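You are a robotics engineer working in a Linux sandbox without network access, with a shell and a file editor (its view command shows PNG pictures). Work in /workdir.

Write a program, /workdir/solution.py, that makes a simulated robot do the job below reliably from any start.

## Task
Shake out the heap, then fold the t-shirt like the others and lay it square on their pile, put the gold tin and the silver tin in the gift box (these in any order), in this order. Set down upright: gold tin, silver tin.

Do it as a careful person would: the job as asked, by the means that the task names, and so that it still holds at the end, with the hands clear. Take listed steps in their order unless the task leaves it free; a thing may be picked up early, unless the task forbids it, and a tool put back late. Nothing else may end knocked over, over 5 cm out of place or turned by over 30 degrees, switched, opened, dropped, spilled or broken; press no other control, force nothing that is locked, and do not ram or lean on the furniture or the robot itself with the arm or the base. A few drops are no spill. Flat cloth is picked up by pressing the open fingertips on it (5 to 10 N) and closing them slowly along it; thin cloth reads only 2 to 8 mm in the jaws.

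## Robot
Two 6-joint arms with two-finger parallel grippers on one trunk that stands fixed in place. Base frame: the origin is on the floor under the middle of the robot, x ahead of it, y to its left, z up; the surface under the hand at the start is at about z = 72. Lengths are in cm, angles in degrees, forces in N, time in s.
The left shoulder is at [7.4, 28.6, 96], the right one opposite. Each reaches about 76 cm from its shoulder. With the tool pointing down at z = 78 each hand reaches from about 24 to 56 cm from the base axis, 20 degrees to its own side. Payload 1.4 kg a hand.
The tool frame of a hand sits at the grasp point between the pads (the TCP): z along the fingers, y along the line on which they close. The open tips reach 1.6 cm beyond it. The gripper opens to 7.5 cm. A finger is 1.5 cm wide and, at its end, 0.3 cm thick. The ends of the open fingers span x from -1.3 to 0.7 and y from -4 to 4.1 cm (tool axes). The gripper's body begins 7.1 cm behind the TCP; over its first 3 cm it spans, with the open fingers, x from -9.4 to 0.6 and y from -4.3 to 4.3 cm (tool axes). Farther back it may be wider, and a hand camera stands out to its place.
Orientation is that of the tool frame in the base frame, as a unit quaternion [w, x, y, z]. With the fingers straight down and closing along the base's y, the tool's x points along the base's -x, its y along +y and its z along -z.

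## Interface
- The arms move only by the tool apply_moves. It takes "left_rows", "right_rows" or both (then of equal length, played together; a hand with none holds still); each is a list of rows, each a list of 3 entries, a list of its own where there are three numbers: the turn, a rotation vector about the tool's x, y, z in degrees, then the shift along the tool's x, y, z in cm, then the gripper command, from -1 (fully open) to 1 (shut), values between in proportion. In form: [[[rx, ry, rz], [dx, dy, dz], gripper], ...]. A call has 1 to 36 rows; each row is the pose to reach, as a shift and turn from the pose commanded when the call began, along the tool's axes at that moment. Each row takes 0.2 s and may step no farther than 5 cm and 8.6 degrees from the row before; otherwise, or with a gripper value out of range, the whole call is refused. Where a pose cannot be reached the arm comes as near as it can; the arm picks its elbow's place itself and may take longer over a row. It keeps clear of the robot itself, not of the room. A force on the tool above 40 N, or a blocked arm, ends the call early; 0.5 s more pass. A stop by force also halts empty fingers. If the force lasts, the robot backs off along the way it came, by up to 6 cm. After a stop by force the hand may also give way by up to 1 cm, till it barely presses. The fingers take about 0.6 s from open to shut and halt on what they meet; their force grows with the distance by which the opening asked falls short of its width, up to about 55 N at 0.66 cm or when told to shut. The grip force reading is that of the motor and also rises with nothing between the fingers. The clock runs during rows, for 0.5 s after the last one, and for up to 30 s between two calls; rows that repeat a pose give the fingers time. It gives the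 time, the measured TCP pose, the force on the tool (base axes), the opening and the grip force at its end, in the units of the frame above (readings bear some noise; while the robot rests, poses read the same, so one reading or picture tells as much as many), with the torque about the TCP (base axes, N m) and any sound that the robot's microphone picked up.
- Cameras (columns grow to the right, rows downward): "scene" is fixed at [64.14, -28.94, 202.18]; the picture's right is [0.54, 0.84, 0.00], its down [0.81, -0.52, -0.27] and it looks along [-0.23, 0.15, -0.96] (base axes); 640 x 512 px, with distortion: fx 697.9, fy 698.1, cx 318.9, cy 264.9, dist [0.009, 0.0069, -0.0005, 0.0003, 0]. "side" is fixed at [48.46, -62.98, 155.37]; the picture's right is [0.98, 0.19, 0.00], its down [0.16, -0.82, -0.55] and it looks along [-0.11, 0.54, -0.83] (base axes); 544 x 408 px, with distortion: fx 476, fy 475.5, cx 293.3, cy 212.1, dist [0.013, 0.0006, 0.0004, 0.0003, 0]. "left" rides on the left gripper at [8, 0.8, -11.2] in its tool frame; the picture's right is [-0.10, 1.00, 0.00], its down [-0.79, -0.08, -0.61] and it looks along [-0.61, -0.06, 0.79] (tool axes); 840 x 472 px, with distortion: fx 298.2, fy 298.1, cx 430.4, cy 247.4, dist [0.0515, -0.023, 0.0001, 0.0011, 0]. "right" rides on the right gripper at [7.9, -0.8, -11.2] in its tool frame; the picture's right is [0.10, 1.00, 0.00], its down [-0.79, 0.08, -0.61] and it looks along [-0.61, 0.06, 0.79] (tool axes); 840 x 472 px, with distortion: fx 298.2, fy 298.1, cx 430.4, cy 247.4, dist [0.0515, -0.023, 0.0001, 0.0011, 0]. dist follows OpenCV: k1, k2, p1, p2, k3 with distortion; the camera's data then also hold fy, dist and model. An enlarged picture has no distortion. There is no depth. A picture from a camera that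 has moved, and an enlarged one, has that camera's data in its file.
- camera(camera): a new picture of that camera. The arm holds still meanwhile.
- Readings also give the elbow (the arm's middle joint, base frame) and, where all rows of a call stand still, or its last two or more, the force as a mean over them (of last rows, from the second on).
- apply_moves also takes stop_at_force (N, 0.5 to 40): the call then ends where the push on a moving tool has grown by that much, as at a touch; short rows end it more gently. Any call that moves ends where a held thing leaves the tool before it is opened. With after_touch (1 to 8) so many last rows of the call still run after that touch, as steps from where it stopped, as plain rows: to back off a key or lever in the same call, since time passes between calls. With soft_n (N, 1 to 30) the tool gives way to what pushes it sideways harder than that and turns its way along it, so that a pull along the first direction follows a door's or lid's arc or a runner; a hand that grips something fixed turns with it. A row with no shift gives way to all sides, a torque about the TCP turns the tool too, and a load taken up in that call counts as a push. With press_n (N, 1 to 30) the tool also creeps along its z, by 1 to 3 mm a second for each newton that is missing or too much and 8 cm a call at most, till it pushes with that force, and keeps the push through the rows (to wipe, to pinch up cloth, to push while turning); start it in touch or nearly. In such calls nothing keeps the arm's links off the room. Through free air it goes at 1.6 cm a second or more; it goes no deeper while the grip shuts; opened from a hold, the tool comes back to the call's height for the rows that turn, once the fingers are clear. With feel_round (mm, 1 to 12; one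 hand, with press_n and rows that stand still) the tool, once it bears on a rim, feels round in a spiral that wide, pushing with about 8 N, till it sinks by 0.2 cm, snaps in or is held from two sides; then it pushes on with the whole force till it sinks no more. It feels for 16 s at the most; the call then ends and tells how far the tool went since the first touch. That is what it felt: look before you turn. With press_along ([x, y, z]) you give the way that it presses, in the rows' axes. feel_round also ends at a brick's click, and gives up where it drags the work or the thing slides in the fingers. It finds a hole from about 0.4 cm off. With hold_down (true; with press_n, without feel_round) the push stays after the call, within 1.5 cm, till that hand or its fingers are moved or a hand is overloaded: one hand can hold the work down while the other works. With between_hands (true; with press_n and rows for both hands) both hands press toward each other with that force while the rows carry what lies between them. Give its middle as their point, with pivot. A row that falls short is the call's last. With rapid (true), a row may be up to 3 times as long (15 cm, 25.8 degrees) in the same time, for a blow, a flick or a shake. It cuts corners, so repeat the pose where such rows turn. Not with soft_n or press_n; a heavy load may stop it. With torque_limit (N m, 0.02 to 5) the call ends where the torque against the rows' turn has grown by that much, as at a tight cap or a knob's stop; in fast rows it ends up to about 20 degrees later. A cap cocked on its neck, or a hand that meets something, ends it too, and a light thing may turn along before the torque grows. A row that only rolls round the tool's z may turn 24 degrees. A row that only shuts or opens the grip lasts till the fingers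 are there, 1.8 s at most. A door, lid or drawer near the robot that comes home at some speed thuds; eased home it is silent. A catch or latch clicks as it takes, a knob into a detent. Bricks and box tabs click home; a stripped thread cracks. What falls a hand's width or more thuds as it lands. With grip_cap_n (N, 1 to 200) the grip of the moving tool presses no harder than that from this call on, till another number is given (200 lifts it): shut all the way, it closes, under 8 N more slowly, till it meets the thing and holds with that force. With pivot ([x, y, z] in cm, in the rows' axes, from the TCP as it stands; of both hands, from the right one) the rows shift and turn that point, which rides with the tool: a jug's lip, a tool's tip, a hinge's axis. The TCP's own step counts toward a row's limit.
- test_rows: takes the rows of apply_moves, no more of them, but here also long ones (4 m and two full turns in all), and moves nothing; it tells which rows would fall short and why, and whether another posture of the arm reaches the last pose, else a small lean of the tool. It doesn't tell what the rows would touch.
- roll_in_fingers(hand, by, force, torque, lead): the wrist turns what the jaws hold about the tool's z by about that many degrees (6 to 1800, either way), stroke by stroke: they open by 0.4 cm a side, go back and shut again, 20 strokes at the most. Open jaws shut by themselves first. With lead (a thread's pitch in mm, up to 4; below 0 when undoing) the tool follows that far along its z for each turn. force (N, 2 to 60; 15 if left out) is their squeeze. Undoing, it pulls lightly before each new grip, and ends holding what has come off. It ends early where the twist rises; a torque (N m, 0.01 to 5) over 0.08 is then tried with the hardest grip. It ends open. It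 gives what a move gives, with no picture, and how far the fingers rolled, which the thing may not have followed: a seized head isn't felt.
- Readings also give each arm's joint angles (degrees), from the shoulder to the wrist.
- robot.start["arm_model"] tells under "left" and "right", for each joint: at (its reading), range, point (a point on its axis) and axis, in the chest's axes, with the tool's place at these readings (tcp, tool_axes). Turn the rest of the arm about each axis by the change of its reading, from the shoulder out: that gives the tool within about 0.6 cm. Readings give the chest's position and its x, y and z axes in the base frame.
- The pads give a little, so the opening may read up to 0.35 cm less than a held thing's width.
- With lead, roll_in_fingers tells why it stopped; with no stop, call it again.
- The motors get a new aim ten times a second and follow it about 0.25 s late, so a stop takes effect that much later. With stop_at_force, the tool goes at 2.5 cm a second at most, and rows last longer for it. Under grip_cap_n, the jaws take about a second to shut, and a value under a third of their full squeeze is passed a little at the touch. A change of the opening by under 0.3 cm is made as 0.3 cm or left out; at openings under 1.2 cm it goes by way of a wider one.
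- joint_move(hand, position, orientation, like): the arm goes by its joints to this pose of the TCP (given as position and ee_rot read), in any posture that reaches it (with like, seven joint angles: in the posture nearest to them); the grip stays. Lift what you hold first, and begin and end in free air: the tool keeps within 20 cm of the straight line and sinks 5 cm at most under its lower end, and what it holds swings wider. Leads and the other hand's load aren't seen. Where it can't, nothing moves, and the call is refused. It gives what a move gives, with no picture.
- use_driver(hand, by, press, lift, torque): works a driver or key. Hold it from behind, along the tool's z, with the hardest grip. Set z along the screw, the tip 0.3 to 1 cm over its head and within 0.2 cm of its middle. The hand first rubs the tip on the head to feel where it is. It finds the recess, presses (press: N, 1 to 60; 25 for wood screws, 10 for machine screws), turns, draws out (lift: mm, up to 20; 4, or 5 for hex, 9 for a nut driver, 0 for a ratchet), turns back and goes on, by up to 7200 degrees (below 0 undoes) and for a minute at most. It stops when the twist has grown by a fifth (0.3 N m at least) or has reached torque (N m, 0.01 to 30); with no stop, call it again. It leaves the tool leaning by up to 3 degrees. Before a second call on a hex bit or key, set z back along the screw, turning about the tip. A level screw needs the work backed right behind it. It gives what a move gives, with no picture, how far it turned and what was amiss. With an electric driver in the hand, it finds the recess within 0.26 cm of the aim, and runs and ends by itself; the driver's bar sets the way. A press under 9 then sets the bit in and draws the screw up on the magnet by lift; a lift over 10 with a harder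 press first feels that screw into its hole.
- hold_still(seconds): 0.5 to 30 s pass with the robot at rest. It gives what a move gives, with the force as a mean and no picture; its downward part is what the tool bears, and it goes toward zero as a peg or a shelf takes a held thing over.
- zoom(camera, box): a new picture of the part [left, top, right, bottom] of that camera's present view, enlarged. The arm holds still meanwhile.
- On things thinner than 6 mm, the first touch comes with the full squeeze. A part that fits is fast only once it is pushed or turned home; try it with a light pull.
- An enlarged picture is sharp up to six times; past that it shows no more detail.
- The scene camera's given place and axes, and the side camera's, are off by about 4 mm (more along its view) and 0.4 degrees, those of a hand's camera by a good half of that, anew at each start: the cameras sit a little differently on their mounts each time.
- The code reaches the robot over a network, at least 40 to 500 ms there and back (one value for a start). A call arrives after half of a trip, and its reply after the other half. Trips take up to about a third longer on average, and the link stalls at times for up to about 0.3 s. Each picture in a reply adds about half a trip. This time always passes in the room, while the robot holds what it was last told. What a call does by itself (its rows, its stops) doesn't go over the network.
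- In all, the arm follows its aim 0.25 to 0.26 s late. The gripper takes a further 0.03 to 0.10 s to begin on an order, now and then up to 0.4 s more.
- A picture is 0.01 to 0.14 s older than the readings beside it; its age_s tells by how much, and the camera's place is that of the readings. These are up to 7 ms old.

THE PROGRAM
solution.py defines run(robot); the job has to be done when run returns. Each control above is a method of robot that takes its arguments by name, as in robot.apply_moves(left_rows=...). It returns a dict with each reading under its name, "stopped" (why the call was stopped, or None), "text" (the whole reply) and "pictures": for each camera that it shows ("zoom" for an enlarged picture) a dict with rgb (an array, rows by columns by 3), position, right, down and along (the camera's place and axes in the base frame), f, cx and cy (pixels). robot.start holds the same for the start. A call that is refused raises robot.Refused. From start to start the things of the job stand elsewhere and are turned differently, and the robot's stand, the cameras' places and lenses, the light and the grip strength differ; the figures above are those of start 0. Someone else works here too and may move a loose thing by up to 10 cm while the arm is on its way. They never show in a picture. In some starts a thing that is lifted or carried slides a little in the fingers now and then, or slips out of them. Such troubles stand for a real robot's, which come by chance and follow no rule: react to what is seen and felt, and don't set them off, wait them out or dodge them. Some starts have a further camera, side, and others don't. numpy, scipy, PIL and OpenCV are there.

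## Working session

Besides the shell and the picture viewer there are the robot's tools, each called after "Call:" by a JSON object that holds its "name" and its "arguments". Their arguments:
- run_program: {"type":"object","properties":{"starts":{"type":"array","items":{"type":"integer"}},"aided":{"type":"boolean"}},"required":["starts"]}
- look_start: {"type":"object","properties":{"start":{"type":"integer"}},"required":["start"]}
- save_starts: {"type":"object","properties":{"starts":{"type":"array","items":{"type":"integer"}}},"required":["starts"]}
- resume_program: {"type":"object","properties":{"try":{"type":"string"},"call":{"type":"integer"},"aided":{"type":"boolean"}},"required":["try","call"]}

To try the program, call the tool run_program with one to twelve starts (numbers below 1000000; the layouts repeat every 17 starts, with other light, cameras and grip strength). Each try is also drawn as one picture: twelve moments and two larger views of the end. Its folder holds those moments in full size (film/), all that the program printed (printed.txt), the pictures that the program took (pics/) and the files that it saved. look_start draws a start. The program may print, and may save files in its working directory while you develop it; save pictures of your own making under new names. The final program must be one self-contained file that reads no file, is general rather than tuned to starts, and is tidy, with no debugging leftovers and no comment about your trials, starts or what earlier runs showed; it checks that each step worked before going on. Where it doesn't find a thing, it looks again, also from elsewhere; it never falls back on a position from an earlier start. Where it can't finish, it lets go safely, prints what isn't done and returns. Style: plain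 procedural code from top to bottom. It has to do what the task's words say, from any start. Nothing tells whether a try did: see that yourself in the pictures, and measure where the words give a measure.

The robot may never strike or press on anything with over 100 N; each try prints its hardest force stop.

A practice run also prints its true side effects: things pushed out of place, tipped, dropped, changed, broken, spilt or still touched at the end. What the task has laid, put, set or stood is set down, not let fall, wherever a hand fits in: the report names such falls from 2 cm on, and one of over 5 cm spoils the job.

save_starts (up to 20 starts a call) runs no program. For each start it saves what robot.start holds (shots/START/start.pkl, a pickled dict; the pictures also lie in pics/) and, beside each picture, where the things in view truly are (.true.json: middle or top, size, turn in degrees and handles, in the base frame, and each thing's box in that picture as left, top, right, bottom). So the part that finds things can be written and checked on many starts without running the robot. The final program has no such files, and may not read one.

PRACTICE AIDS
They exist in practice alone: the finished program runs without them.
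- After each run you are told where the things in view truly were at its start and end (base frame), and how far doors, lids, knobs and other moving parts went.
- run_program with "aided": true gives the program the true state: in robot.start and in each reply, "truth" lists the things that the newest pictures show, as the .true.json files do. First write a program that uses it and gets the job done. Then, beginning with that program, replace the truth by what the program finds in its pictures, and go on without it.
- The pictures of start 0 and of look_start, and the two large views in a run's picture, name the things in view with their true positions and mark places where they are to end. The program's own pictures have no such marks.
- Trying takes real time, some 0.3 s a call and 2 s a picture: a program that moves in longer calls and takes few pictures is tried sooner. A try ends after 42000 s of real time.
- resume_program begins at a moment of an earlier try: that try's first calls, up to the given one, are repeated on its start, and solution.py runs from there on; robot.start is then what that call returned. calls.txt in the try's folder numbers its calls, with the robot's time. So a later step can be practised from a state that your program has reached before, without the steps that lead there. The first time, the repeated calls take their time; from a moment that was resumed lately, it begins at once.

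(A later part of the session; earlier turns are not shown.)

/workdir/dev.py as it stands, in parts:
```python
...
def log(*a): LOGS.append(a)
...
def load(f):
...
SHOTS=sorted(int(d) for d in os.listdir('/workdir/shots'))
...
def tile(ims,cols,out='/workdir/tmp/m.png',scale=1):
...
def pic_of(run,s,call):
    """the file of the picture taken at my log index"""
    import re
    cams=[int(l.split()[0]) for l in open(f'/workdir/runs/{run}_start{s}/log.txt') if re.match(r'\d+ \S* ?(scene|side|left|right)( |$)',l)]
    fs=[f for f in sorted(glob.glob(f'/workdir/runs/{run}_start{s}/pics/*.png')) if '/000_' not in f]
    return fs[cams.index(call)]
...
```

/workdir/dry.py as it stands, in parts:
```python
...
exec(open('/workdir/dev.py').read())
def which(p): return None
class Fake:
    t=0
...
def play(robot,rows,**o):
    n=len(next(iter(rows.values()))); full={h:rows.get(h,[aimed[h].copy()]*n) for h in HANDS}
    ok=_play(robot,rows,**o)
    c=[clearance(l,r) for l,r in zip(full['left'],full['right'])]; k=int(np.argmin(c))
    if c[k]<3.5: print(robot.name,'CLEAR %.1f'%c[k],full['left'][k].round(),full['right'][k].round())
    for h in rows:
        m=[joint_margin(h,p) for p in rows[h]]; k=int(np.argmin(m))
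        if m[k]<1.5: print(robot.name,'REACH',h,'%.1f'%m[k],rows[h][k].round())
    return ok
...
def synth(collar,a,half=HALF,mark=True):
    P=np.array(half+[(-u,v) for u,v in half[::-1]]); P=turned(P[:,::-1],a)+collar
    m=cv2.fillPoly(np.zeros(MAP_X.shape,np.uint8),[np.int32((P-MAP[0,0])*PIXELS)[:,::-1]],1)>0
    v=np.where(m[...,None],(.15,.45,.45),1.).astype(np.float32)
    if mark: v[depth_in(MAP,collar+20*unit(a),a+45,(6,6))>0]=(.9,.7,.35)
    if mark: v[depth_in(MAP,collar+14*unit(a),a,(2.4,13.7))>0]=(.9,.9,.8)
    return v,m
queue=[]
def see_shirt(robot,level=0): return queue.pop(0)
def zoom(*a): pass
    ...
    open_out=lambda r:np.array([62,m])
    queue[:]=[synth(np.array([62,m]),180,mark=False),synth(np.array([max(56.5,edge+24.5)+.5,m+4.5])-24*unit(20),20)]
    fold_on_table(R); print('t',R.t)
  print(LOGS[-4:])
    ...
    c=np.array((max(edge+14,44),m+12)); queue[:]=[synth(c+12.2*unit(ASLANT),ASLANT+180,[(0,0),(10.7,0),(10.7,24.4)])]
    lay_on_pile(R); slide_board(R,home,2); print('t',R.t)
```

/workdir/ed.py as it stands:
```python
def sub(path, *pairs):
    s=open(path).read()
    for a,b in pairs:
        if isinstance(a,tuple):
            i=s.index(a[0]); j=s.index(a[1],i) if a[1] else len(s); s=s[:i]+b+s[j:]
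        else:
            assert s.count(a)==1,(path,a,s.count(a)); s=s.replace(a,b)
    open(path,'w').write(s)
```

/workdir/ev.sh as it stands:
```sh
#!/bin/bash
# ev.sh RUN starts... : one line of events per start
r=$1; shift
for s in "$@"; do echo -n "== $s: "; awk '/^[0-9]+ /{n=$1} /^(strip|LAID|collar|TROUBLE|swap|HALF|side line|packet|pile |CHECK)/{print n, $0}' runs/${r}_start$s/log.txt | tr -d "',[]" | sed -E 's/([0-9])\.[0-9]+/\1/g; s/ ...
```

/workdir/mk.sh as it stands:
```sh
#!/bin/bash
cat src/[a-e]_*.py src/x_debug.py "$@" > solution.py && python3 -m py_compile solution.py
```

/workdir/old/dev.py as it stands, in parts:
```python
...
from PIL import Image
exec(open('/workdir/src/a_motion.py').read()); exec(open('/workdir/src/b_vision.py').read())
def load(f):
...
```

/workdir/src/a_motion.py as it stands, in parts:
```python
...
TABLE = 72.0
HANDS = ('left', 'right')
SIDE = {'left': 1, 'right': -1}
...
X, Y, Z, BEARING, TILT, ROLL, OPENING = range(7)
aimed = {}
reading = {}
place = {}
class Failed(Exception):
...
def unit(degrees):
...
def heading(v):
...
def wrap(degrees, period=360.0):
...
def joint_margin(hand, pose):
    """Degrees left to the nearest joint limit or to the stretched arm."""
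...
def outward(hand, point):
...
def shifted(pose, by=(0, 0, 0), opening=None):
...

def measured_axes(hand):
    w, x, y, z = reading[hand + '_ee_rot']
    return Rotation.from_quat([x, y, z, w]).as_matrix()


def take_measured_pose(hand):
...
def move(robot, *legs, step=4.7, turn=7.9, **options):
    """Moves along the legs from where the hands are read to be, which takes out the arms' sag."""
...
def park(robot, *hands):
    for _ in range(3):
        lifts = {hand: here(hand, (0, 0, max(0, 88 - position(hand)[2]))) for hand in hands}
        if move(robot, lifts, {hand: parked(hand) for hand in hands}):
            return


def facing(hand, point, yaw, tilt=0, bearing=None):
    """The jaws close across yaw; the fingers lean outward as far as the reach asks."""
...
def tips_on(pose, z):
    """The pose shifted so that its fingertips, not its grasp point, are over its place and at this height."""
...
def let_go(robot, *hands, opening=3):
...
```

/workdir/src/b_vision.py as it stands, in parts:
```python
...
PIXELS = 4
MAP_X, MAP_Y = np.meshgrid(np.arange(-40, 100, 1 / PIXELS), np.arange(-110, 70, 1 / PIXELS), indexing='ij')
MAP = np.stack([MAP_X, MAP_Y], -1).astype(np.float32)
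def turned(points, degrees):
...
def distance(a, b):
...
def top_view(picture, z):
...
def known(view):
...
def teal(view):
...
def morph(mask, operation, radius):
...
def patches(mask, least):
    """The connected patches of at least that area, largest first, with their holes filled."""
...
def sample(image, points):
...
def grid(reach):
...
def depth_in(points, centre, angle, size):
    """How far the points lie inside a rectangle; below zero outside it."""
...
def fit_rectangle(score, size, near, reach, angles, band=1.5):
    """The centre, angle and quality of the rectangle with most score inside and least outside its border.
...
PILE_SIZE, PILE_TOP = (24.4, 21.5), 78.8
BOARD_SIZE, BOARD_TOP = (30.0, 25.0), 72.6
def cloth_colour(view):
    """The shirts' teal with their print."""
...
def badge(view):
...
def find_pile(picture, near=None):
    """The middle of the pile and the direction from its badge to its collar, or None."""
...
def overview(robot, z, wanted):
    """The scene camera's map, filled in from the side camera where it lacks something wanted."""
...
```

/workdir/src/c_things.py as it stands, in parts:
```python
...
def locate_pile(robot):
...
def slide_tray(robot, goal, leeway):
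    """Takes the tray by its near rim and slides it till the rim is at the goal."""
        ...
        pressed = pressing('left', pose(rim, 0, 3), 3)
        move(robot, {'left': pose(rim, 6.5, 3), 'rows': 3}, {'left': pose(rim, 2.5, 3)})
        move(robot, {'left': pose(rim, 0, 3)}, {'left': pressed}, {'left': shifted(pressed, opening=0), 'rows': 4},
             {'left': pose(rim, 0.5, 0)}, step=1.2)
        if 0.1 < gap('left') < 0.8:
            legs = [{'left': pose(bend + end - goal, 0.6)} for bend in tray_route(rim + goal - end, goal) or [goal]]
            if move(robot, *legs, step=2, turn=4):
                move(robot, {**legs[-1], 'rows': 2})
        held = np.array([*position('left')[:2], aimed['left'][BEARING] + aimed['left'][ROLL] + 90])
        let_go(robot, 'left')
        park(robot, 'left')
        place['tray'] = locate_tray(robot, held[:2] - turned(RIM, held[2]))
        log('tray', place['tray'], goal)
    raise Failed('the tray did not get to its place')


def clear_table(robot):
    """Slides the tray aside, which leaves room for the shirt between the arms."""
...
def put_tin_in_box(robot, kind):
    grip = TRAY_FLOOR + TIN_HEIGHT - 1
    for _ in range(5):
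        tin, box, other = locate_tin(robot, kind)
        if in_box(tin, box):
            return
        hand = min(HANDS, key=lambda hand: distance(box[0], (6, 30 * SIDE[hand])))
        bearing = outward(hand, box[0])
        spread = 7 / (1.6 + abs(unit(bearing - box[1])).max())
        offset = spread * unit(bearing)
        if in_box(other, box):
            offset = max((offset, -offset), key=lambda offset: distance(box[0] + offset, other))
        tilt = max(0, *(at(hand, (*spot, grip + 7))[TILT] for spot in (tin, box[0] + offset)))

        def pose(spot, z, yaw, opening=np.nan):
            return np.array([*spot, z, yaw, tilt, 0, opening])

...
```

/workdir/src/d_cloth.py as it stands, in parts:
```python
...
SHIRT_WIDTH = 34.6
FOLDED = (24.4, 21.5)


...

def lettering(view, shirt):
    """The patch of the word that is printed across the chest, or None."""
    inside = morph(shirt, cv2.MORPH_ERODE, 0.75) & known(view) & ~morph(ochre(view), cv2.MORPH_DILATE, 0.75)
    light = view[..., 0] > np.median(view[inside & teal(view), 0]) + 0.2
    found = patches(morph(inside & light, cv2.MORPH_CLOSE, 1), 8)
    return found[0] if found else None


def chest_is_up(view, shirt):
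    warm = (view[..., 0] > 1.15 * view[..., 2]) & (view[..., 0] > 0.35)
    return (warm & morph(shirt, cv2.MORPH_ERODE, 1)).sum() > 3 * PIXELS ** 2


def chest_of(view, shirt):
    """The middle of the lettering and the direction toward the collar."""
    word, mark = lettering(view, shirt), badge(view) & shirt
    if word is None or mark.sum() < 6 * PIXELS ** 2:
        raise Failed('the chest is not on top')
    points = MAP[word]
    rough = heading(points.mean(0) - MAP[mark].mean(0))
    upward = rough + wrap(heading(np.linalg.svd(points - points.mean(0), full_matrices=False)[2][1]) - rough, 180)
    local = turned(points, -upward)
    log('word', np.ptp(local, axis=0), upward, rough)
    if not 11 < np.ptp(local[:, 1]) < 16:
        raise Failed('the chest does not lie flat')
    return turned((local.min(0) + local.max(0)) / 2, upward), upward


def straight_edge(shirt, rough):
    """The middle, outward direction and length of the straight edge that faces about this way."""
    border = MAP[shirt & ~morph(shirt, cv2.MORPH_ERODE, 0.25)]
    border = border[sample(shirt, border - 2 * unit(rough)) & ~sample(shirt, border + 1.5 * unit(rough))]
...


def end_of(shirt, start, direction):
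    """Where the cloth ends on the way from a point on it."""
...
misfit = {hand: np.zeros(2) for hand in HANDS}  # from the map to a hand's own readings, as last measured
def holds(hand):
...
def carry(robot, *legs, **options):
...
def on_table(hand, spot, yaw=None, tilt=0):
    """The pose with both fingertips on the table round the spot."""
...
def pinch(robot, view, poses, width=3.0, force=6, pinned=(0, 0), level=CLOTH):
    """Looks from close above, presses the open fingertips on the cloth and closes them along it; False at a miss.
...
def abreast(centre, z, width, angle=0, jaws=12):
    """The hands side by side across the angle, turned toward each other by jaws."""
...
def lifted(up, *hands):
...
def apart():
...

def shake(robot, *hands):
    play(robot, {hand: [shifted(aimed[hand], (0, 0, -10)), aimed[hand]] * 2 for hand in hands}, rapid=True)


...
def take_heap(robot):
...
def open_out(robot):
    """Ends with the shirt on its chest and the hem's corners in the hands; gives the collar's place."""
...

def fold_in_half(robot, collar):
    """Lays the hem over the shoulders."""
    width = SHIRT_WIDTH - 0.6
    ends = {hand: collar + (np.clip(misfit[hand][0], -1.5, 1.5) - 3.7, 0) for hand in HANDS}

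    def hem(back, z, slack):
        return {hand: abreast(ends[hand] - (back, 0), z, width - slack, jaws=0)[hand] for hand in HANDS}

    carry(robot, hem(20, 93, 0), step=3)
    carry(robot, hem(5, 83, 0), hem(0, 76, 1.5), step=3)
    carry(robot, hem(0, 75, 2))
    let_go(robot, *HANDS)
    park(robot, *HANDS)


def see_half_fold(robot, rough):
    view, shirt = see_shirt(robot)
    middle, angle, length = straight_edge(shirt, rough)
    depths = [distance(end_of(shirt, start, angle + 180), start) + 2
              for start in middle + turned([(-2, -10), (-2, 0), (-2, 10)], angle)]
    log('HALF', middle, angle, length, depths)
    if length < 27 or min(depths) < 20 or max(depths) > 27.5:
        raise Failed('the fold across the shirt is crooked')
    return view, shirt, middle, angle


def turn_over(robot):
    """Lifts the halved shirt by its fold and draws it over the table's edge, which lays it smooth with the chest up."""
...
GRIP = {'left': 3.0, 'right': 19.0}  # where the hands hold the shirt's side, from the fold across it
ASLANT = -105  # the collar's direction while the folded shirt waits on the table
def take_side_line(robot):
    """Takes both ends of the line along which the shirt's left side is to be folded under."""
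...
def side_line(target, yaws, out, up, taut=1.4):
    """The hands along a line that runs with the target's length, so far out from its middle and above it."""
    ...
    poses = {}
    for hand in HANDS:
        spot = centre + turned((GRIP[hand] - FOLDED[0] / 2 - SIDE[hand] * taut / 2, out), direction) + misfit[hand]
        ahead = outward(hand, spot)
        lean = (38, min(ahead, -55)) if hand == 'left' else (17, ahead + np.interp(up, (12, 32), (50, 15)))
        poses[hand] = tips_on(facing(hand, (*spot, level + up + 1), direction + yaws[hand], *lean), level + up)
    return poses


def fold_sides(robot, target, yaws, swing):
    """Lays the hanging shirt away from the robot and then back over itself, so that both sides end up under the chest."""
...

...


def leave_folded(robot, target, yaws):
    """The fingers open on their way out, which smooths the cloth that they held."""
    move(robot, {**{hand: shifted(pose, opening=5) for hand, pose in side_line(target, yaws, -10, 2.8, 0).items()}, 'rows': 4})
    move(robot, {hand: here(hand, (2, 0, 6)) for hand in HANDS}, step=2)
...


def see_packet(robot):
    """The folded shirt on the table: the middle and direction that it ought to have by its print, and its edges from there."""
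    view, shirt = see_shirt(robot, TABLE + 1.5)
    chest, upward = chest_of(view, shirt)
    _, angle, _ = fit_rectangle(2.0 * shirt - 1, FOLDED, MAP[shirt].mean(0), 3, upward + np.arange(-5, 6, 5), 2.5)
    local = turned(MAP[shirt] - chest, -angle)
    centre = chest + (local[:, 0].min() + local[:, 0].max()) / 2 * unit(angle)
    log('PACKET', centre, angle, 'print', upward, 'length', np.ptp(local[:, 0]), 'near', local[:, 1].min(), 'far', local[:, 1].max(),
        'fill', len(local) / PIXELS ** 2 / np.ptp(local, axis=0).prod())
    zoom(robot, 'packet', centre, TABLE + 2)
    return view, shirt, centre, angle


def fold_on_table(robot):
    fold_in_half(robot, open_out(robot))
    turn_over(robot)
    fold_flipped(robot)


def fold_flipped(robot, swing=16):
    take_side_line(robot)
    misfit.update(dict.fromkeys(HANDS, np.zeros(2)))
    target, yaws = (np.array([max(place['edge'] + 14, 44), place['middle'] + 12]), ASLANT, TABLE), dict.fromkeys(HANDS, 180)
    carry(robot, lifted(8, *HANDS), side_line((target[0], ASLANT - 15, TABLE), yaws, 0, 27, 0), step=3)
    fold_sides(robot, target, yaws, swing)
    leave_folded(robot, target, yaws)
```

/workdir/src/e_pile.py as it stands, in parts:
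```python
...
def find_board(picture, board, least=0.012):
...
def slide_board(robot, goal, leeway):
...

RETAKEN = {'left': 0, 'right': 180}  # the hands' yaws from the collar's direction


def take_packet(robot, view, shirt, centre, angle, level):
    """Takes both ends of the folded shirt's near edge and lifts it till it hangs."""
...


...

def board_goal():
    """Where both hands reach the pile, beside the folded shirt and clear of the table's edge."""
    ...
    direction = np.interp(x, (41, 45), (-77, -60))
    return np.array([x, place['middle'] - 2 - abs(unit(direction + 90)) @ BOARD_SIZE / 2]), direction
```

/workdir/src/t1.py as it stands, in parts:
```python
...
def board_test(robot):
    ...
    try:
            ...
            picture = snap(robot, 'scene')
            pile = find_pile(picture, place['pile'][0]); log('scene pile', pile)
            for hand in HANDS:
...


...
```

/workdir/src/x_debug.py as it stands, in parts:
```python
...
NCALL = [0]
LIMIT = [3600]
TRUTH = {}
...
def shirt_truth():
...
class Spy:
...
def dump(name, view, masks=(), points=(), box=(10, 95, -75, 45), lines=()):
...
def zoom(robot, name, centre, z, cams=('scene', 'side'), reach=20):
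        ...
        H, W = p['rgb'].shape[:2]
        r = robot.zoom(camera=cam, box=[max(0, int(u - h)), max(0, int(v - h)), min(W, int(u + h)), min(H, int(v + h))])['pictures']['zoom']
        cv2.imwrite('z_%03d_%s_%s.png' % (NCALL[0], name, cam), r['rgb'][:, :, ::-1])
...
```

View /workdir/tmp/m.png

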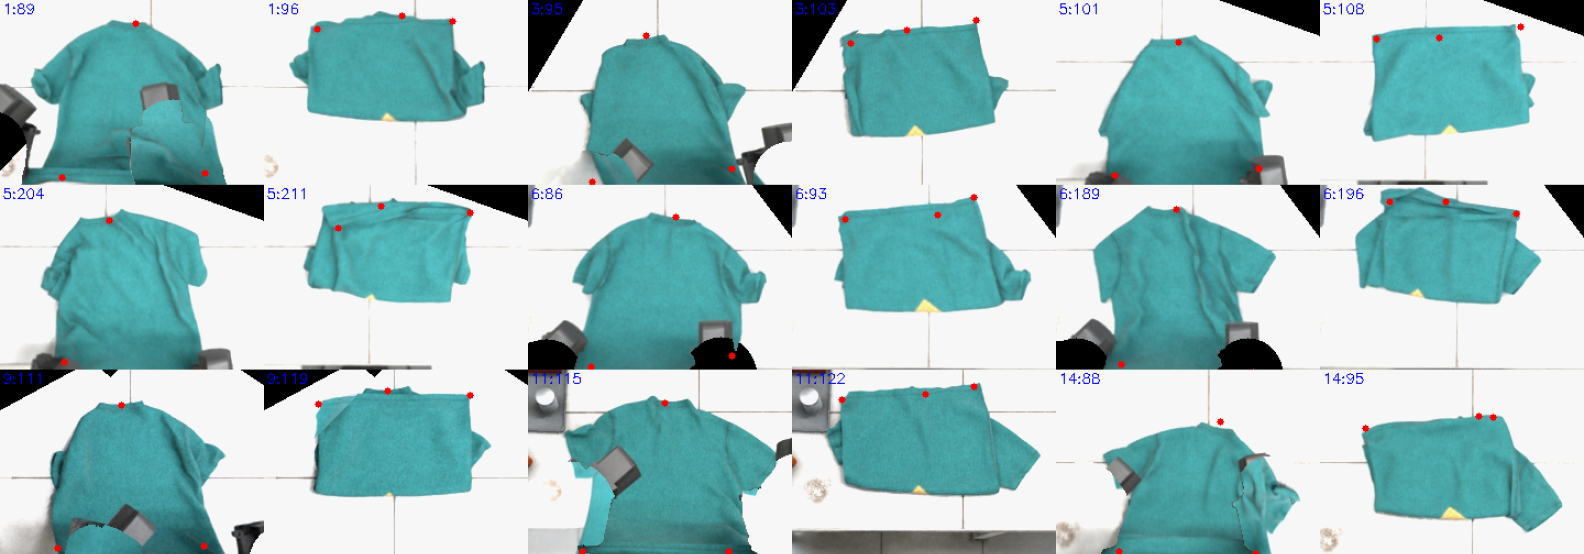

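```bash
cd /workdir && ls runs/047_start1/pics | grep scene.png | tr '\n' ' '; ls runs/046_start1/pics | grep "scene.png\|left.png\|right.png" | tr '\n' ' '; cat > tmp/p1.py <<'E'
exec(open('/workdir/dev.py').read())
fs=sorted(glob.glob('runs/047_start1/pics/*scene.png')); fs=[fs[-5]]+fs[-3:]+sorted(glob.glob('runs/046_start1/pics/*scene.png'))[-1:]
c,a=np.array([42.8,-30]),-79.5; ims=[]
for f in fs:
    p=load(f); v=top_view(p,PILE_TOP+1)
    loc=sample(v,c+turned(grid(19),a))
    im=np.clip((np.nan_to_num(loc[...,1])-.25)/.35*255,0,255).astype(np.uint8)
    im=cv2.cvtColor(cv2.resize(im,None,fx=2,fy=2,interpolation=cv2.INTER_CUBIC),cv2.COLOR_GRAY2BGR)
    for s in (-1,1): im[::6,int((19+s*10.75)*8)]=(0,0,255); im[int((19+s*12.2)*8),::6]=(0,0,255)
    ims.append(im)
tile(ims,5)
E
python3 tmp/p1.py
```

```text
226_scene.png 227_scene.png 228_scene.png 249_scene.png 257_scene.png 265_scene.png 225_scene.png 226_scene.png 228_scene.png 233_right.png 237_left.png 249_scene.png 252_left.png 253_right.png 257_scene.png 
```

View /workdir/tmp/m.png

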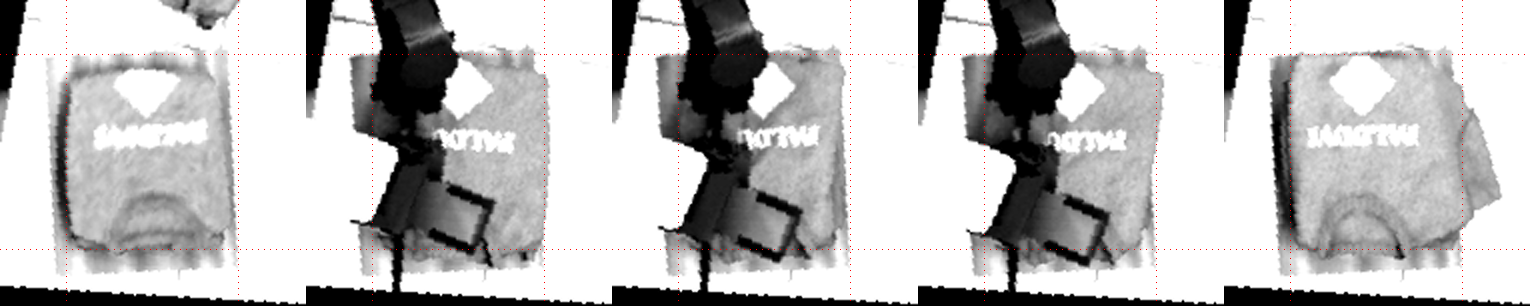

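```bash
cd /workdir && cat > tmp/p2.py <<'E'
exec(open('/workdir/dev.py').read())
E=[]
for n in SHOTS:
  for cam in ('scene','side'):
    f=f'shots/{n}/pics/000_{cam}.png'
    T=json.load(open(f[:-4]+'.true.json')); T=T if isinstance(T,list) else T['things']
    sl=sorted([t for t in T if t['name'].startswith('folded') and 'centre' in t],key=lambda t:t['centre'][2]); bd=[t for t in T if 'board' in t['name'] and 'centre' in t]
    if not sl or sl[-1]['centre'][2]<77: continue
    p=load(f); c=np.array(sl[-1]['centre'][:2]); a=sl[-1]['yaw']+90; v=top_view(p,PILE_TOP)
    inside=depth_in(MAP,c,a,BOARD_SIZE)>-1
    if known(v)[inside].mean()<.99 or (cloth_colour(v)|badge(v))[depth_in(MAP,c,a,(18,16))>0].mean()<.95: continue
    pile=find_pile(p,c+(1,1))
    if not pile: continue
    b=find_board(p,pile[:2],0)
    try: ch,up=chest_of(v,depth_in(MAP,*pile[:2],(21,17))>0)
    except Failed as e: ch,up=c*np.nan,np.nan
    E.append([*turned(pile[0]-c,-a),wrap(pile[1]-a),wrap(b[1]-a),wrap(up-a),*turned(ch-c,-a)])
    print(n,cam,np.round(E[-1],1),'true board',[round(t['yaw']+90-a) for t in bd],sl[-1].get('size'))
print(np.nanmean(E,0).round(1),np.nanstd(E,0).round(1))
E
python3 tmp/p2.py
```

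```text
nan nan/workdir/tmp/p2.py:19: RuntimeWarning: Mean of empty slice
  print(np.nanmean(E,0).round(1),np.nanstd(E,0).round(1))
numpy/lib/_nanfunctions_impl.py:2015: RuntimeWarning: Degrees of freedom <= 0 for slice.
  var = nanvar(a, axis=axis, dtype=dtype, out=out, ddof=ddof,
```

```bash
cd /workdir && cat > tmp/p2.py <<'E'
exec(open('/workdir/dev.py').read())
import re
for run,s in (('038',3),('038',8),('038',9),('038',11),('038',12),('038',28),('045',1)):
    n=0; tr=None
    for l in open(f'runs/{run}_start{s}/log.txt'):
        if re.match(r'\d+ \S* ?scene',l): n=int(l.split()[0])
        if l.startswith('TRUE'): tr=l.strip()
        if l.startswith(('scene pile','pile [[4')) and n>30:
            pile=eval(l[l.index('[['):].split('] [')[0].split('] {')[0].rstrip('\n]')+']'); p=load(pic_of(run,s,n)) if run=='038' else load('runs/047_start1/pics/227_scene.png')
            pile=find_pile(p,np.array(pile[0])); v=top_view(p,PILE_TOP); b=find_board(p,pile[:2],0)
            try: ch,up=chest_of(v,depth_in(MAP,*pile[:2],(21,18))>0)
            except Failed as e: ch,up=pile[0]*np.nan,np.nan
            print(run,s,'pile',pile[0],pile[1],'board',b[0],b[1],'word',turned(ch-pile[0],-up).round(1),round(up,1),'known %.2f'%known(v)[depth_in(MAP,*pile[:2],BOARD_SIZE)>-2].mean(),'\n   ',tr)
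E
python3 tmp/p2.py
```

```text
038 8 pile [ 43.5  -39.25] -63.49999999999999 board [ 43.5 -40.5] -60.49999999999999 word [-2.4  0. ] -59.3 known 1.00 
    TRUE [['shirt 2', [45.0, -39.8], -149.0], ['shirt 1', [45.6, -39.9], -148.0], ['shirt 0', [44.8, -39.7], -151.0], ['t board', [44.9, -39.6], -151.0]]
038 9 pile [ 43.75 -33.  ] -68.0 board [ 43.75 -34.  ] -64.5 word [-2.5  0.3] -64.3 known 0.99 
    None
038 11 pile [ 46.25 -38.75] -59.50000000000001 board [ 46.25 -39.5 ] -57.00000000000001 word [-2.5  0.2] -56.8 known 0.98 
    None
038 12 pile [ 43.25 -32.  ] -71.5 board [ 43.25 -33.  ] -67.5 word [-2.4  0.2] -67.1 known 0.94 
    TRUE [['shirt 2', [44.1, -32.9], -157.0], ['shirt 1', [44.7, -33.2], -156.0], ['shirt 0', [44.0, -33.0], -159.0], ['t board', [44.0, -32.7], -158.0]]
038 28 pile [ 44.75 -38.25] -61.499999999999986 board [ 44.75 -38.75] -59.499999999999986 word [-2.5  0.4] -58.5 known 1.00 
    TRUE [['shirt 2', [46.1, -39.5], -148.0], ['shirt 1', [46.7, -39.6], -147.0], ['shirt 0', [45.9, -39.5], -150.0], ['t board', [45.9, -39.2], -149.0]]
045 1 pile [ 42.75 -30.  ] -79.5 board [ 42.5 -31. ] -76.5 word [-2.2  0.1] -75.9 known 1.00 
    None
```

```bash
cd /workdir && cat > tmp/e1.py <<'E'
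from ed import sub
sub('src/d_cloth.py',
(("def lettering","def chest_is_up"),'''def lettering(view, shirt, rough):
    """The middle of what shows of the word on the chest, the direction toward the collar and the word's length."""
    inside = morph(shirt, cv2.MORPH_ERODE, 0.75) & known(view) & ~morph(badge(view), cv2.MORPH_DILATE, 1)
    plain = view[inside & teal(view), 0]
    found = plain.size and patches(morph(inside & (view[..., 0] > np.median(plain) + 0.2), cv2.MORPH_CLOSE, 1), 8)
    if not found:
        raise Failed('the chest is not on top')
    points = MAP[found[0]]
    upward = rough + wrap(heading(np.linalg.svd(points - points.mean(0), full_matrices=False)[2][1]) - rough, 180)
    local = turned(points, -upward)
    log('word', np.ptp(local, axis=0), upward, rough)
    return turned((np.median(local[:, 0]), (local[:, 1].min() + local[:, 1].max()) / 2), upward), upward, np.ptp(local[:, 1])


def chest_of(view, shirt, rough):
    chest, upward, length = lettering(view, shirt, rough)
    if abs(length - WORD) > 2.5 or abs(upward - rough) > 25:
        raise Failed('the chest does not lie flat')
    return chest, upward


'''),
(('def chest_of(view, shirt):',"def straight_edge"),""),
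("FOLDED = (24.4, 21.5)\n","WORD = 13.7  # the length of the word that is printed on the chest\n"),
(("def fold_in_half","def see_half_fold"),'''def fold_in_half(robot, collar):
    """Lays the hem short of the collar, then as much farther as it takes to make the shirt as long as the others."""
    ends = dict.fromkeys(HANDS, collar - (7, 0))

    def hem(back, z, slack):
        return {hand: abreast(ends[hand] - (back, 0), z, SHIRT_WIDTH - slack, jaws=0)[hand] for hand in HANDS}

    carry(robot, hem(16, 93, 0.6), step=3)
    carry(robot, hem(3, 83, 0.6), hem(0, 77, 1.5), step=3)
    _, shirt = see_shirt(robot)
    fold, angle, _ = straight_edge(shirt, 180)
    top = MAP_X[shirt & (abs(MAP_Y - collar[1]) < 6)].max(initial=0)
    for hand in HANDS:
        excess = top - fold[0] + 0.17 * SIDE[hand] * np.clip(angle - 180, -5, 5) - (PILE_SIZE[0] - 0.6)
        ends[hand] = ends[hand] + (np.clip(2 * excess, 0, 8), 0)
    log('hem', top, fold, angle, ends)
    carry(robot, hem(0, 76.5, 2), step=2)
    carry(robot, hem(0, 75, 2.6))
    let_go(robot, *HANDS)
    park(robot, *HANDS)


'''),
("chest_of(view, shirt)\n    foot = end_of(shirt, chest + (FOLDED[1] / 2 - 0.6)","chest_of(view, shirt, angle + 180)\n    foot = end_of(shirt, chest + (PILE_SIZE[1] / 2 - 0.2)"),
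("GRIP[hand] - FOLDED[0] / 2 - SIDE","GRIP[hand] - PILE_SIZE[0] / 2 - SIDE"),
(("def fold_sides","def leave_folded"),'''def fold_sides(robot, target, yaws, touch, swing):
    """Lays the hanging shirt away from the robot and then back over itself, so that both sides end up under the chest.

    Where its lower side touches down sets the width at the collar, and how far the hands swing out that at the foot.
    """
    def line(*where):
        return side_line(target, yaws, *where)

    carry(robot, line(touch - 10, 37), {'rows': 2}, step=4)
    carry(robot, line(touch - 10, 34), line(touch, 24), line(swing - 0.5, 18.5), line(swing, 16), step=2.5)
    carry(robot, line(swing - 1.5, 10), line(5, 4.8), line(-5.4, 3.5), step=2.5)


'''),
("    move(robot, {**{hand: shifted(pose, opening=5) for","    carry(robot, side_line(target, yaws, -5.4, 2.2, 0.5))\n    move(robot, {**{hand: shifted(pose, opening=5) for"),
(("def see_packet",""),'''def see_packet(robot):
    """The map, the folded shirt's patch on it, its direction, and its middle as seen from the word on its chest."""
    view, shirt = see_shirt(robot, TABLE + 1.5)
    chest, upward = chest_of(view, shirt, ASLANT)
    _, angle, _ = fit_rectangle(2.0 * shirt - 1, (24, 20), MAP[shirt].mean(0), 3, upward + np.arange(-5, 6, 5), 2.5)
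    local = turned(MAP[shirt] - chest, -angle)
    low, high = local.min(0), local.max(0)
    log('PACKET', chest, angle, 'print', upward, 'along', low[0], high[0], 'near', low[1], 'far', high[1],
        'fill', 100 * len(local) / PIXELS ** 2 / (high - low).prod())
    zoom(robot, 'packet', chest, TABLE + 2, ('scene',))
    if high[0] - low[0] > PILE_SIZE[0] + 4 or abs(low[1] + PILE_SIZE[1] / 2) > 3:
        raise Failed('the folded shirt is not square')
    return view, shirt, chest, angle, (low[0] + high[0]) / 2, upward


def fold_on_table(robot):
    fold_in_half(robot, open_out(robot))
    turn_over(robot)
    target, yaws = (np.array([max(place['edge'] + 14, 44), place['middle'] + 12]), ASLANT, TABLE), dict.fromkeys(HANDS, 180)
    try:
        take_side_line(robot)
        misfit.update(dict.fromkeys(HANDS, np.zeros(2)))
        carry(robot, lifted(8, *HANDS), side_line((target[0], ASLANT - 15, TABLE), yaws, 0, 27, 0.5), step=3)
        fold_sides(robot, target, yaws, 8, 16)
    except Failed:
        set_down(robot)
        raise
    leave_folded(robot, target, yaws)
    return see_packet(robot)
'''),
("def shake(robot",'''def set_down(robot):
    """Lays what the hands hold of the shirt on the free part of the table, and parks them."""
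    held = [hand for hand in HANDS if holds(hand)]
    park(robot, *(hand for hand in HANDS if hand not in held))
    if held:
        spots = {hand: np.array([47, place['middle'] + 12 + SIDE[hand] * (len(held) - 1) * max(apart(), 18) / 2]) for hand in held}
        for z in (115, TABLE + 8):
            move(robot, lifted(8 * (z > 100), *held),
                 {hand: facing(hand, (*spot, z), aimed[hand][BEARING] + aimed[hand][ROLL], 30) for hand, spot in spots.items()})
        let_go(robot, *held)
        park(robot, *held)


def shake(robot'''))
sub('src/a_motion.py',("    for _ in range(3):\n        lifts","    for _ in range(3 * bool(hands)):\n        lifts"))
sub('src/e_pile.py',
(("def take_packet","def board_goal"),'''def take_packet(robot, view, shirt, chest, angle, level):
    """Lifts the folded shirt by its near edge; gives how far its foot lies from the word on its chest."""
    foot = np.mean([(end_of(shirt, chest - aside * unit(angle + 90), angle + 180) - chest) @ unit(angle) for aside in (4, 7)])
    for hand in ('right', 'left'):
        edge = end_of(shirt, chest + (foot + GRIP[hand]) * unit(angle), angle - 90)
        poses = [on_table(hand, edge + inward * unit(angle + 90), angle + RETAKEN[hand], 36 if hand == 'left' else 12)
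                 for inward in (0.8, 2.5)]
        if not any(pinch(robot, view, {hand: shifted(pose, (0, 0, level - TABLE))}, 6.5, 7, unit(angle + 90), level + 1.5)
                   for pose in poses):
            raise Failed('the fingers did not catch the folded shirt')
    lift_packet(robot, (chest + (foot + PILE_SIZE[0] / 2) * unit(angle), angle, level))
    return foot


def lift_packet(robot, target):
    carry(robot, *(side_line(target, RETAKEN, *where) for where in ((-4, 10), (2, 24), (-1, 36))), step=3.5)


def see_pile(robot, centre, z):
    view = overview(robot, z, (distance(MAP, centre + (6, 0)) < 5))
    found = patches(morph(cloth_colour(view) | badge(view), cv2.MORPH_CLOSE, 0.5) & (distance(MAP, centre) < 24), 60)
    if not found:
        raise Failed('the pile is out of sight')
    dump('laid', view, found[:1])
    return view, min(found, key=lambda patch: distance(MAP[patch], centre).min())


def top_edge(view, start, direction):
    """How far from the middle line the top shirt ends, at another colour or in the shade of its fold."""
    steps = np.arange(7.25, 20, 0.25)
    rays = sample(view, start + turned(np.dstack(np.meshgrid(steps, np.arange(-1.5, 1.6, 0.5))), direction))
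    light = np.median(view[teal(view) & (distance(MAP, start) < 9), 1])
    return steps[np.argmax((teal(rays).mean(0) < 0.5) | (rays[..., 1].mean(0) < 0.87 * light) | (steps == steps[-1]))]


def lay_on_pile(robot, packet):
    view, top = see_pile(robot, place['pile'][0], PILE_TOP)
    chest, direction = chest_of(view, top & (depth_in(MAP, *place['pile'], PILE_SIZE) > -1), place['pile'][1])
    centre = chest + turned((3.5, -0.4), direction)
    log('pile', centre, direction, place['pile'])
    zoom(robot, 'pile', centre, PILE_TOP, ('scene',))
    view, shirt, chest, angle, middle, upward = packet
    level, skew, wanted = TABLE, upward - angle, centre - middle * unit(direction)
    shift, turn, touch, swing = np.zeros(2), 0, 4.0, 12.5
    for again in range(2):
        foot = take_packet(robot, view, shirt, chest, angle, level)
        for tries_left in (2, 1, 0):
            target = (wanted + shift + (foot + PILE_SIZE[0] / 2) * unit(direction), direction + turn, PILE_TOP)
            fold_sides(robot, target, RETAKEN, touch, swing)
            view, shirt = see_pile(robot, centre, PILE_TOP + 1.5)
            zoom(robot, 'held', centre, PILE_TOP, ('scene',))
            chest, upward, length = lettering(view, shirt, direction)
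            off = chest + (length - WORD) / 2 * unit(upward + 90) - wanted
            wide = [top_edge(view, centre + along * unit(direction), direction + 90) - PILE_SIZE[1] / 2 for along in (-8, 6)]
            log('HELD', turned(off, -direction), upward - skew - direction, wide, 'by', shift, turn, touch, swing)
            if not tries_left or (abs(turned(off, -direction)).max() < 1.1 and abs(upward - skew - direction) < 6
                                  and -1.8 < min(wide) and max(wide) < 1.3):
                break
            lift_packet(robot, target)
            wide = np.clip(np.subtract(wide, off @ unit(direction + 90)), -2, 2)
            shift, turn = shift - np.clip(off, -3, 3), turn - 0.6 * np.clip(upward - skew - direction, -12, 12)
            touch, swing = np.clip(touch - 1.5 * wide[1], 0, 7), np.clip(swing - 1.2 * wide[0], 9, 14.5)
        leave_folded(robot, target, RETAKEN)
        view, shirt = see_pile(robot, centre, PILE_TOP + 1.5)
        zoom(robot, 'laid', centre, PILE_TOP)
        chest, upward = chest_of(view, shirt, direction)
        level, angle = PILE_TOP - 0.5, upward - skew
        log('ONPILE', turned(chest - wanted, -direction), angle - direction, 'out', -depth_in(MAP[shirt], centre, direction, PILE_SIZE).min(),
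            [top_edge(view, centre + along * unit(direction), direction + side) for side in (-90, 90) for along in (-8, 6)])
        log('TRUE', shirt_truth(), [(t['centre'][:2], t['yaw']) for k, t in TRUTH.items() if 'folded' in k])


'''))
open('src/f_main.py','w').write('''

# ------------------------------------------------------------------- the job

def fold_shirt(robot):
    if abs(place['slant']) > 15:
        raise Failed('the table does not lie in front of both arms')
    place['pile'] = locate_pile(robot)
    park(robot, 'right')
    clear_table(robot)
    take_heap(robot)
    for _ in range(6):
        try:
            packet = fold_on_table(robot)
            break
        except Failed as trouble:
            log('TROUBLE', str(trouble))
    else:
        raise Failed('it did not come out neat')
    slide_board(robot, board_goal(), 2)
    park(robot, 'right')
    lay_on_pile(robot, packet)


def put_board_back(robot):
    if 'pile home' in place:
        slide_board(robot, place['pile home'], 2)
        park(robot, 'right')


def put_tray_back(robot):
    if 'middle' in place:
        slide_tray(robot, place['tray home'], 2.5)


def attempt(robot, what, step, *arguments):
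    try:
        step(robot, *arguments)
        return True
    except (Failed, robot.Refused) as trouble:
        print('Not done: %s; %s.' % (what, trouble))
        log('TROUBLE', what, str(trouble))
        set_down(robot)
        return False


def run(robot):
    robot = Spy(robot)
    reading.update(robot.start)
    for hand in HANDS:
        take_measured_pose(hand)
    if not attempt(robot, 'anything of the job', survey):
        return
    attempt(robot, 'folding the shirt onto the pile', fold_shirt)
    attempt(robot, "putting the pile's board back", put_board_back)
    attempt(robot, 'putting the tray back', put_tray_back)
    for kind in ('gold', 'silver'):
        attempt(robot, 'putting the %s tin in the gift box' % kind, put_tin_in_box, kind)
''')
sub('src/c_things.py',("        bearing = outward(hand, box[0])\n","        if max(distance(spot, (6, 30 * SIDE[hand])) for spot in (tin, box[0])) > 64:\n            raise Failed('the tin or the box is out of reach')\n        bearing = outward(hand, box[0])\n"))
sub('src/x_debug.py',("LIMIT = [3600]","LIMIT = [7000]"),("        r = robot.zoom(","        if not (10 < u < W - 10 and 10 < v < H - 10): continue\n        r = robot.zoom("))
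sub('dry.py',("queue[:]=[synth(np.array([62,m]),180,mark=False),synth(np.array([max(56.5,edge+24.5)+.5,m+4.5])-24*unit(20),20)]\n    fold_on_table(R)",
"c=np.array((max(edge+14,44),m+12)); PK=[(0,0),(10.7,0),(10.7,24.4)]\n    queue[:]=[synth(np.array([62,m]),180,mark=False)]*2+[synth(np.array([max(56.5,edge+24.5)+.5,m+4.5])-24*unit(20),20),synth(c+12.2*unit(ASLANT),ASLANT+180,PK)]\n    fold_on_table(R)"),
("    lay_on_pile(R);","    see_pile=lambda r,c,z:synth(place['pile'][0]+12.2*unit(place['pile'][1]),place['pile'][1]+180,PK)\n    pk=see_packet(R); lay_on_pile(R,pk); take_packet(R,*pk[:4],TABLE); set_down(R);"),("if c[k]<3.5","if c[k]<2.5"))
E
PYTHONPATH=. python3 tmp/e1.py && python3 dry.py > tmp/dry.txt 2>&1; grep -o "[a-z_]*:[0-9]* \(CLEAR\|REACH\).*" tmp/dry.txt | cut -c1-130 | sort | uniq | head -20; tail -4 tmp/dry.txt | cut -c1-200; grep -n FOLDED src/[a-f]*.py
```

```text
fold_on_table:461 CLEAR 2.3 [ 52.   0.  91. -61.  35.  82.   0.] [ 40. -10.  92.  33.  20.   4.   0.]
fold_on_table:461 CLEAR 2.4 [ 49.   4.  91. -61.  35.  82.   0.] [37. -6. 92. 37. 20.  1.  0.]
fold_on_table:461 CLEAR 2.5 [ 49.   7.  91. -61.  35.  82.   0.] [37. -3. 92. 38. 20. -0.  0.]
fold_sides:426 CLEAR -0.2 [ 37. -37. 117. -65.  38.   8.   0.] [ 45. -52. 117. -14.  39.  93.   0.]
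fold_sides:426 REACH left -111.4 [ 37. -37. 117. -65.  38.   8.   0.]
fold_sides:427 CLEAR 1.1 [ 37. -37. 117. -65.  46.   8.   0.] [ 45. -52. 117. -14.  38.  93.   0.]
fold_sides:427 REACH left -93.4 [ 37. -37. 117. -65.  46.   8.   0.]
    pk=see_packet(R); lay_on_pile(R,pk); take_packet(R,*pk[:4],TABLE); set_down(R); slide_board(R,home,2); print('t',R.t)
                      ~~~~~~~~~~~^^^^^^
  File "<string>", line 181, in lay_on_pile
NameError: name 'shirt_truth' is not defined
```

```bash
cd /workdir && cat > tmp/k2.py <<'E'
exec(open('/workdir/dev.py').read())
for x,z in ((35,116),(35,113),(45,103),(54,97)):
    print(x,z,[(y,(lambda p:(int(p[TILT]),int(joint_margin('left',p))))(tips_on(facing('left',(x,y,z+1),-77,38,min(-55,outward('left',(x,y)))),z))) for y in (-24,-27,-30,-33,-36)])
E
python3 tmp/k2.py
```

```text
35 116 [(-24, (74, 19)), (-27, (80, 21)), (-30, (88, 24)), (-33, (96, 23)), (-36, (102, 17))]
35 113 [(-24, (70, 21)), (-27, (76, 22)), (-30, (82, 22)), (-33, (90, 23)), (-36, (102, 23))]
45 103 [(-24, (68, 22)), (-27, (74, 21)), (-30, (82, 22)), (-33, (94, 21)), (-36, (100, 12))]
54 97 [(-24, (78, 22)), (-27, (90, 22)), (-30, (92, 12)), (-33, (38, -86)), (-36, (38, -97))]
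```

```bash
cd /workdir && cat > tmp/e1.py <<'E'
from ed import sub
sub('src/d_cloth.py',("line(touch - 10, 37), {'rows': 2}","line(touch - 10, 35.5), {'rows': 2}"))
sub('src/e_pile.py',("place['middle'] - 2 - abs","place['middle'] - 1.3 - abs"))
sub('dry.py',("def which(p): return None","def which(p): return None\nshirt_truth=dict; TRUTH={}"))
sub('mk.sh',("[a-e]","[a-f]"))
E
PYTHONPATH=. python3 tmp/e1.py && python3 dry.py > tmp/dry.txt 2>&1; grep -o "[a-z_]*:[0-9]* \(CLEAR\|REACH\).*" tmp/dry.txt | grep -v "^fold_sides\|^fold_on" | cut -c1-130 | sort | uniq | head -20; tail -2 tmp/dry.txt | cut -c1-200; ./mk.sh
cat > undef.py <<'E'
import ast,builtins,sys
t=ast.parse(open(sys.argv[1] if len(sys.argv)>1 else 'solution.py').read())
def bound(n):
    s=set()
    for x in ast.walk(n):
        if isinstance(x,ast.Name) and isinstance(x.ctx,ast.Store): s.add(x.id)
        elif isinstance(x,ast.arg): s.add(x.arg)
        elif isinstance(x,(ast.FunctionDef,ast.ClassDef)): s.add(x.name)
        elif isinstance(x,ast.alias): s.add(x.asname or x.name)
        elif isinstance(x,ast.ExceptHandler) and x.name: s.add(x.name)
    return s
G=set()
for n in t.body: G|={n.name} if isinstance(n,(ast.FunctionDef,ast.ClassDef)) else bound(n)
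used=set()
for n in t.body:
    b=bound(n); u={x.id for x in ast.walk(n) if isinstance(x,ast.Name) and isinstance(x.ctx,ast.Load)}; used|=u
    if u-b-G-set(dir(builtins)): print('UNDEF',getattr(n,'name',n.lineno),u-b-G-set(dir(builtins)))
    if isinstance(n,ast.FunctionDef) and b-u-{'_',n.name}: print('unused local',n.name,b-u-{'_',n.name})
print('unused',G-used)
E
python3 undef.py
```

```text
leave_folded:433 REACH left -59.8 [ 38. -39.  83. -65.  38.   8.   0.]
leave_folded:434 REACH left -65.0 [ 34. -42.  83. -69.  38.  11.   5.]
leave_folded:435 REACH left -74.2 [ 36. -42.  89. -69.  38.  11.   5.]
lift_packet:127 CLEAR -0.4 [ 41. -35. 116. -62.  38.   4.   0.] [ 50. -51. 116. -10.  41.  93.   0.]
lift_packet:127 REACH left -110.6 [ 41. -35. 116. -62.  38.   4.   0.]
lift_packet:127 REACH right -22.9 [ 44. -47.  84. 106.  12.  10.   0.]
lift_packet:127 REACH right -8.8 [ 37. -46.  85.  83.  12.  16.   0.]
park:250 REACH left -74.2 [ 36. -42.  89. -69.  38.  11.   5.]
pinch:153 CLEAR -1.0 [ 29. -23.  90. -72.  36.   0.   8.] [ 37. -38.  83. 108.  -8.   0.   0.]
pinch:153 CLEAR 0.4 [ 29. -22.  90. -77.  36.   0.   8.] [ 36. -37.  83. 103.  -4.   0.   0.]
pinch:153 REACH right -19.8 [ 33. -47.  90. 106.  12.   0.   8.]
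pinch:153 REACH right -33.4 [ 41. -49.  90. 122.  12.   0.   8.]
pinch:161 CLEAR 1.5 [ 29. -23.  84. -72.  36.   0.   7.] [ 37. -38.  83. 108.  -8.   0.   0.]
pinch:161 CLEAR 2.2 [ 29. -22.  84. -77.  36.   0.   7.] [ 36. -37.  83. 103.  -4.   0.   0.]
pinch:161 REACH right -19.8 [ 33. -47.  84. 106.  12.   0.   7.]
pinch:161 REACH right -33.4 [ 41. -49.  84. 122.  12.   0.   7.]
pinch:162 CLEAR 1.8 [ 32. -22.  82. -72.  36.   0.   0.] [ 37. -38.  83. 108.  -8.   0.   0.]
pinch:162 REACH right -19.8 [ 33. -47.  82. 106.  12.   0.   6.]
pinch:162 REACH right -33.4 [ 41. -49.  82. 122.  12.   0.   6.]
pinch:162 CLEAR 1.8 [ 32. -22.  82. -72.  36.   0.   0.] [ 37. -38.  83. 108.  -8.   0.   0.]
  [ 42. -30.] -72  [ 36. -37.] -53  [ 37. -47.] -40  [ 40. -55.] -29  [ 44. -60.] -25t 295.3999999999999
unused local pressing {'wrist'}
unused local lay_on_pile {'again'}
unused {'Y', 'X', 'resume'}
```

```bash
cd /workdir && cat > tmp/e1.py <<'E'
from ed import sub
import re
sub('src/d_cloth.py',
("        poses[hand] = tips_on(facing(hand, (*spot, level + up + 1), direction + yaws[hand], *lean), level + up)",
 "        yaw = yaw_of(hand) + wrap(direction - yaw_of(hand), 180)\n        poses[hand] = tips_on(facing(hand, (*spot, level + up + 1), yaw, *lean), level + up)"),
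("aimed[hand][BEARING] + aimed[hand][ROLL], 30)","yaw_of(hand), 30)"),
("target, yaws = (np.array([max(place['edge'] + 14, 44), place['middle'] + 12]), ASLANT, TABLE), dict.fromkeys(HANDS, 180)","target = np.array([max(place['edge'] + 14, 44), place['middle'] + 12]), ASLANT, TABLE"))
sub('src/a_motion.py',("def measured_axes","def yaw_of(hand):\n    return aimed[hand][BEARING] + aimed[hand][ROLL]\n\n\ndef measured_axes"))
sub('src/c_things.py',("aimed['left'][BEARING] + aimed['left'][ROLL] + 90","yaw_of('left') + 90"))
sub('src/e_pile.py',(("RETAKEN = {","def take_packet"),""),
("    for hand in ('right', 'left'):\n        edge","    for hand, yaw, tilt in (('right', 180, 12) if level == TABLE else ('right', 0, -8)), ('left', 0, 36):\n        edge"),
("angle + RETAKEN[hand], 36 if hand == 'left' else 12)\n                 for inward","angle + yaw, tilt) for inward"))
for f in ('src/d_cloth.py','src/e_pile.py'):
    s=open(f).read(); s=s.replace('target, yaws','target').replace('target, RETAKEN','target').replace('TABLE), yaws, 0, 27','TABLE), 0, 27'); open(f,'w').write(s)
sub('dry.py',("collar+14*unit(a)","collar+15.6*unit(a)"),("collar+20*unit(a)","collar+21.6*unit(a)"))
E
PYTHONPATH=. python3 tmp/e1.py && python3 dry.py > tmp/dry.txt 2>&1; grep -o "[a-z_]*:[0-9]* \(CLEAR\|REACH\).*" tmp/dry.txt | grep -v "^fold_on" | cut -c1-130 | sort | uniq | head -20; tail -1 tmp/dry.txt | cut -c1-200; ./mk.sh; python3 undef.py
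```

```text
lift_packet:123 CLEAR 2.0 [ 33. -20.  87. -68.  37. -10.   0.] [ 37. -38.  87. -13.   6. -65.   0.]
lift_packet:123 CLEAR 2.0 [ 33. -21.  87. -66.  37.  -6.   0.] [ 39. -38.  87. -11.   6. -61.   0.]
  [ 42. -30.] -72  [ 36. -37.] -53  [ 37. -47.] -40  [ 40. -55.] -29  [ 44. -60.] -25t 243.99999999999997
unused local pressing {'wrist'}
unused local lay_on_pile {'again'}
unused {'Y', 'resume', 'X'}
```

```bash
cd /workdir && sed -i 's/for again in range(2):/for again in range(2 - START % 2):/' src/e_pile.py && ./mk.sh && sed -i 's/side line|packet|pile |CHECK/hem \[0-9\]|PACKET|HELD|ONPILE/' ev.sh && echo "START=0" >> dev.py
```

```text
(no output)
```

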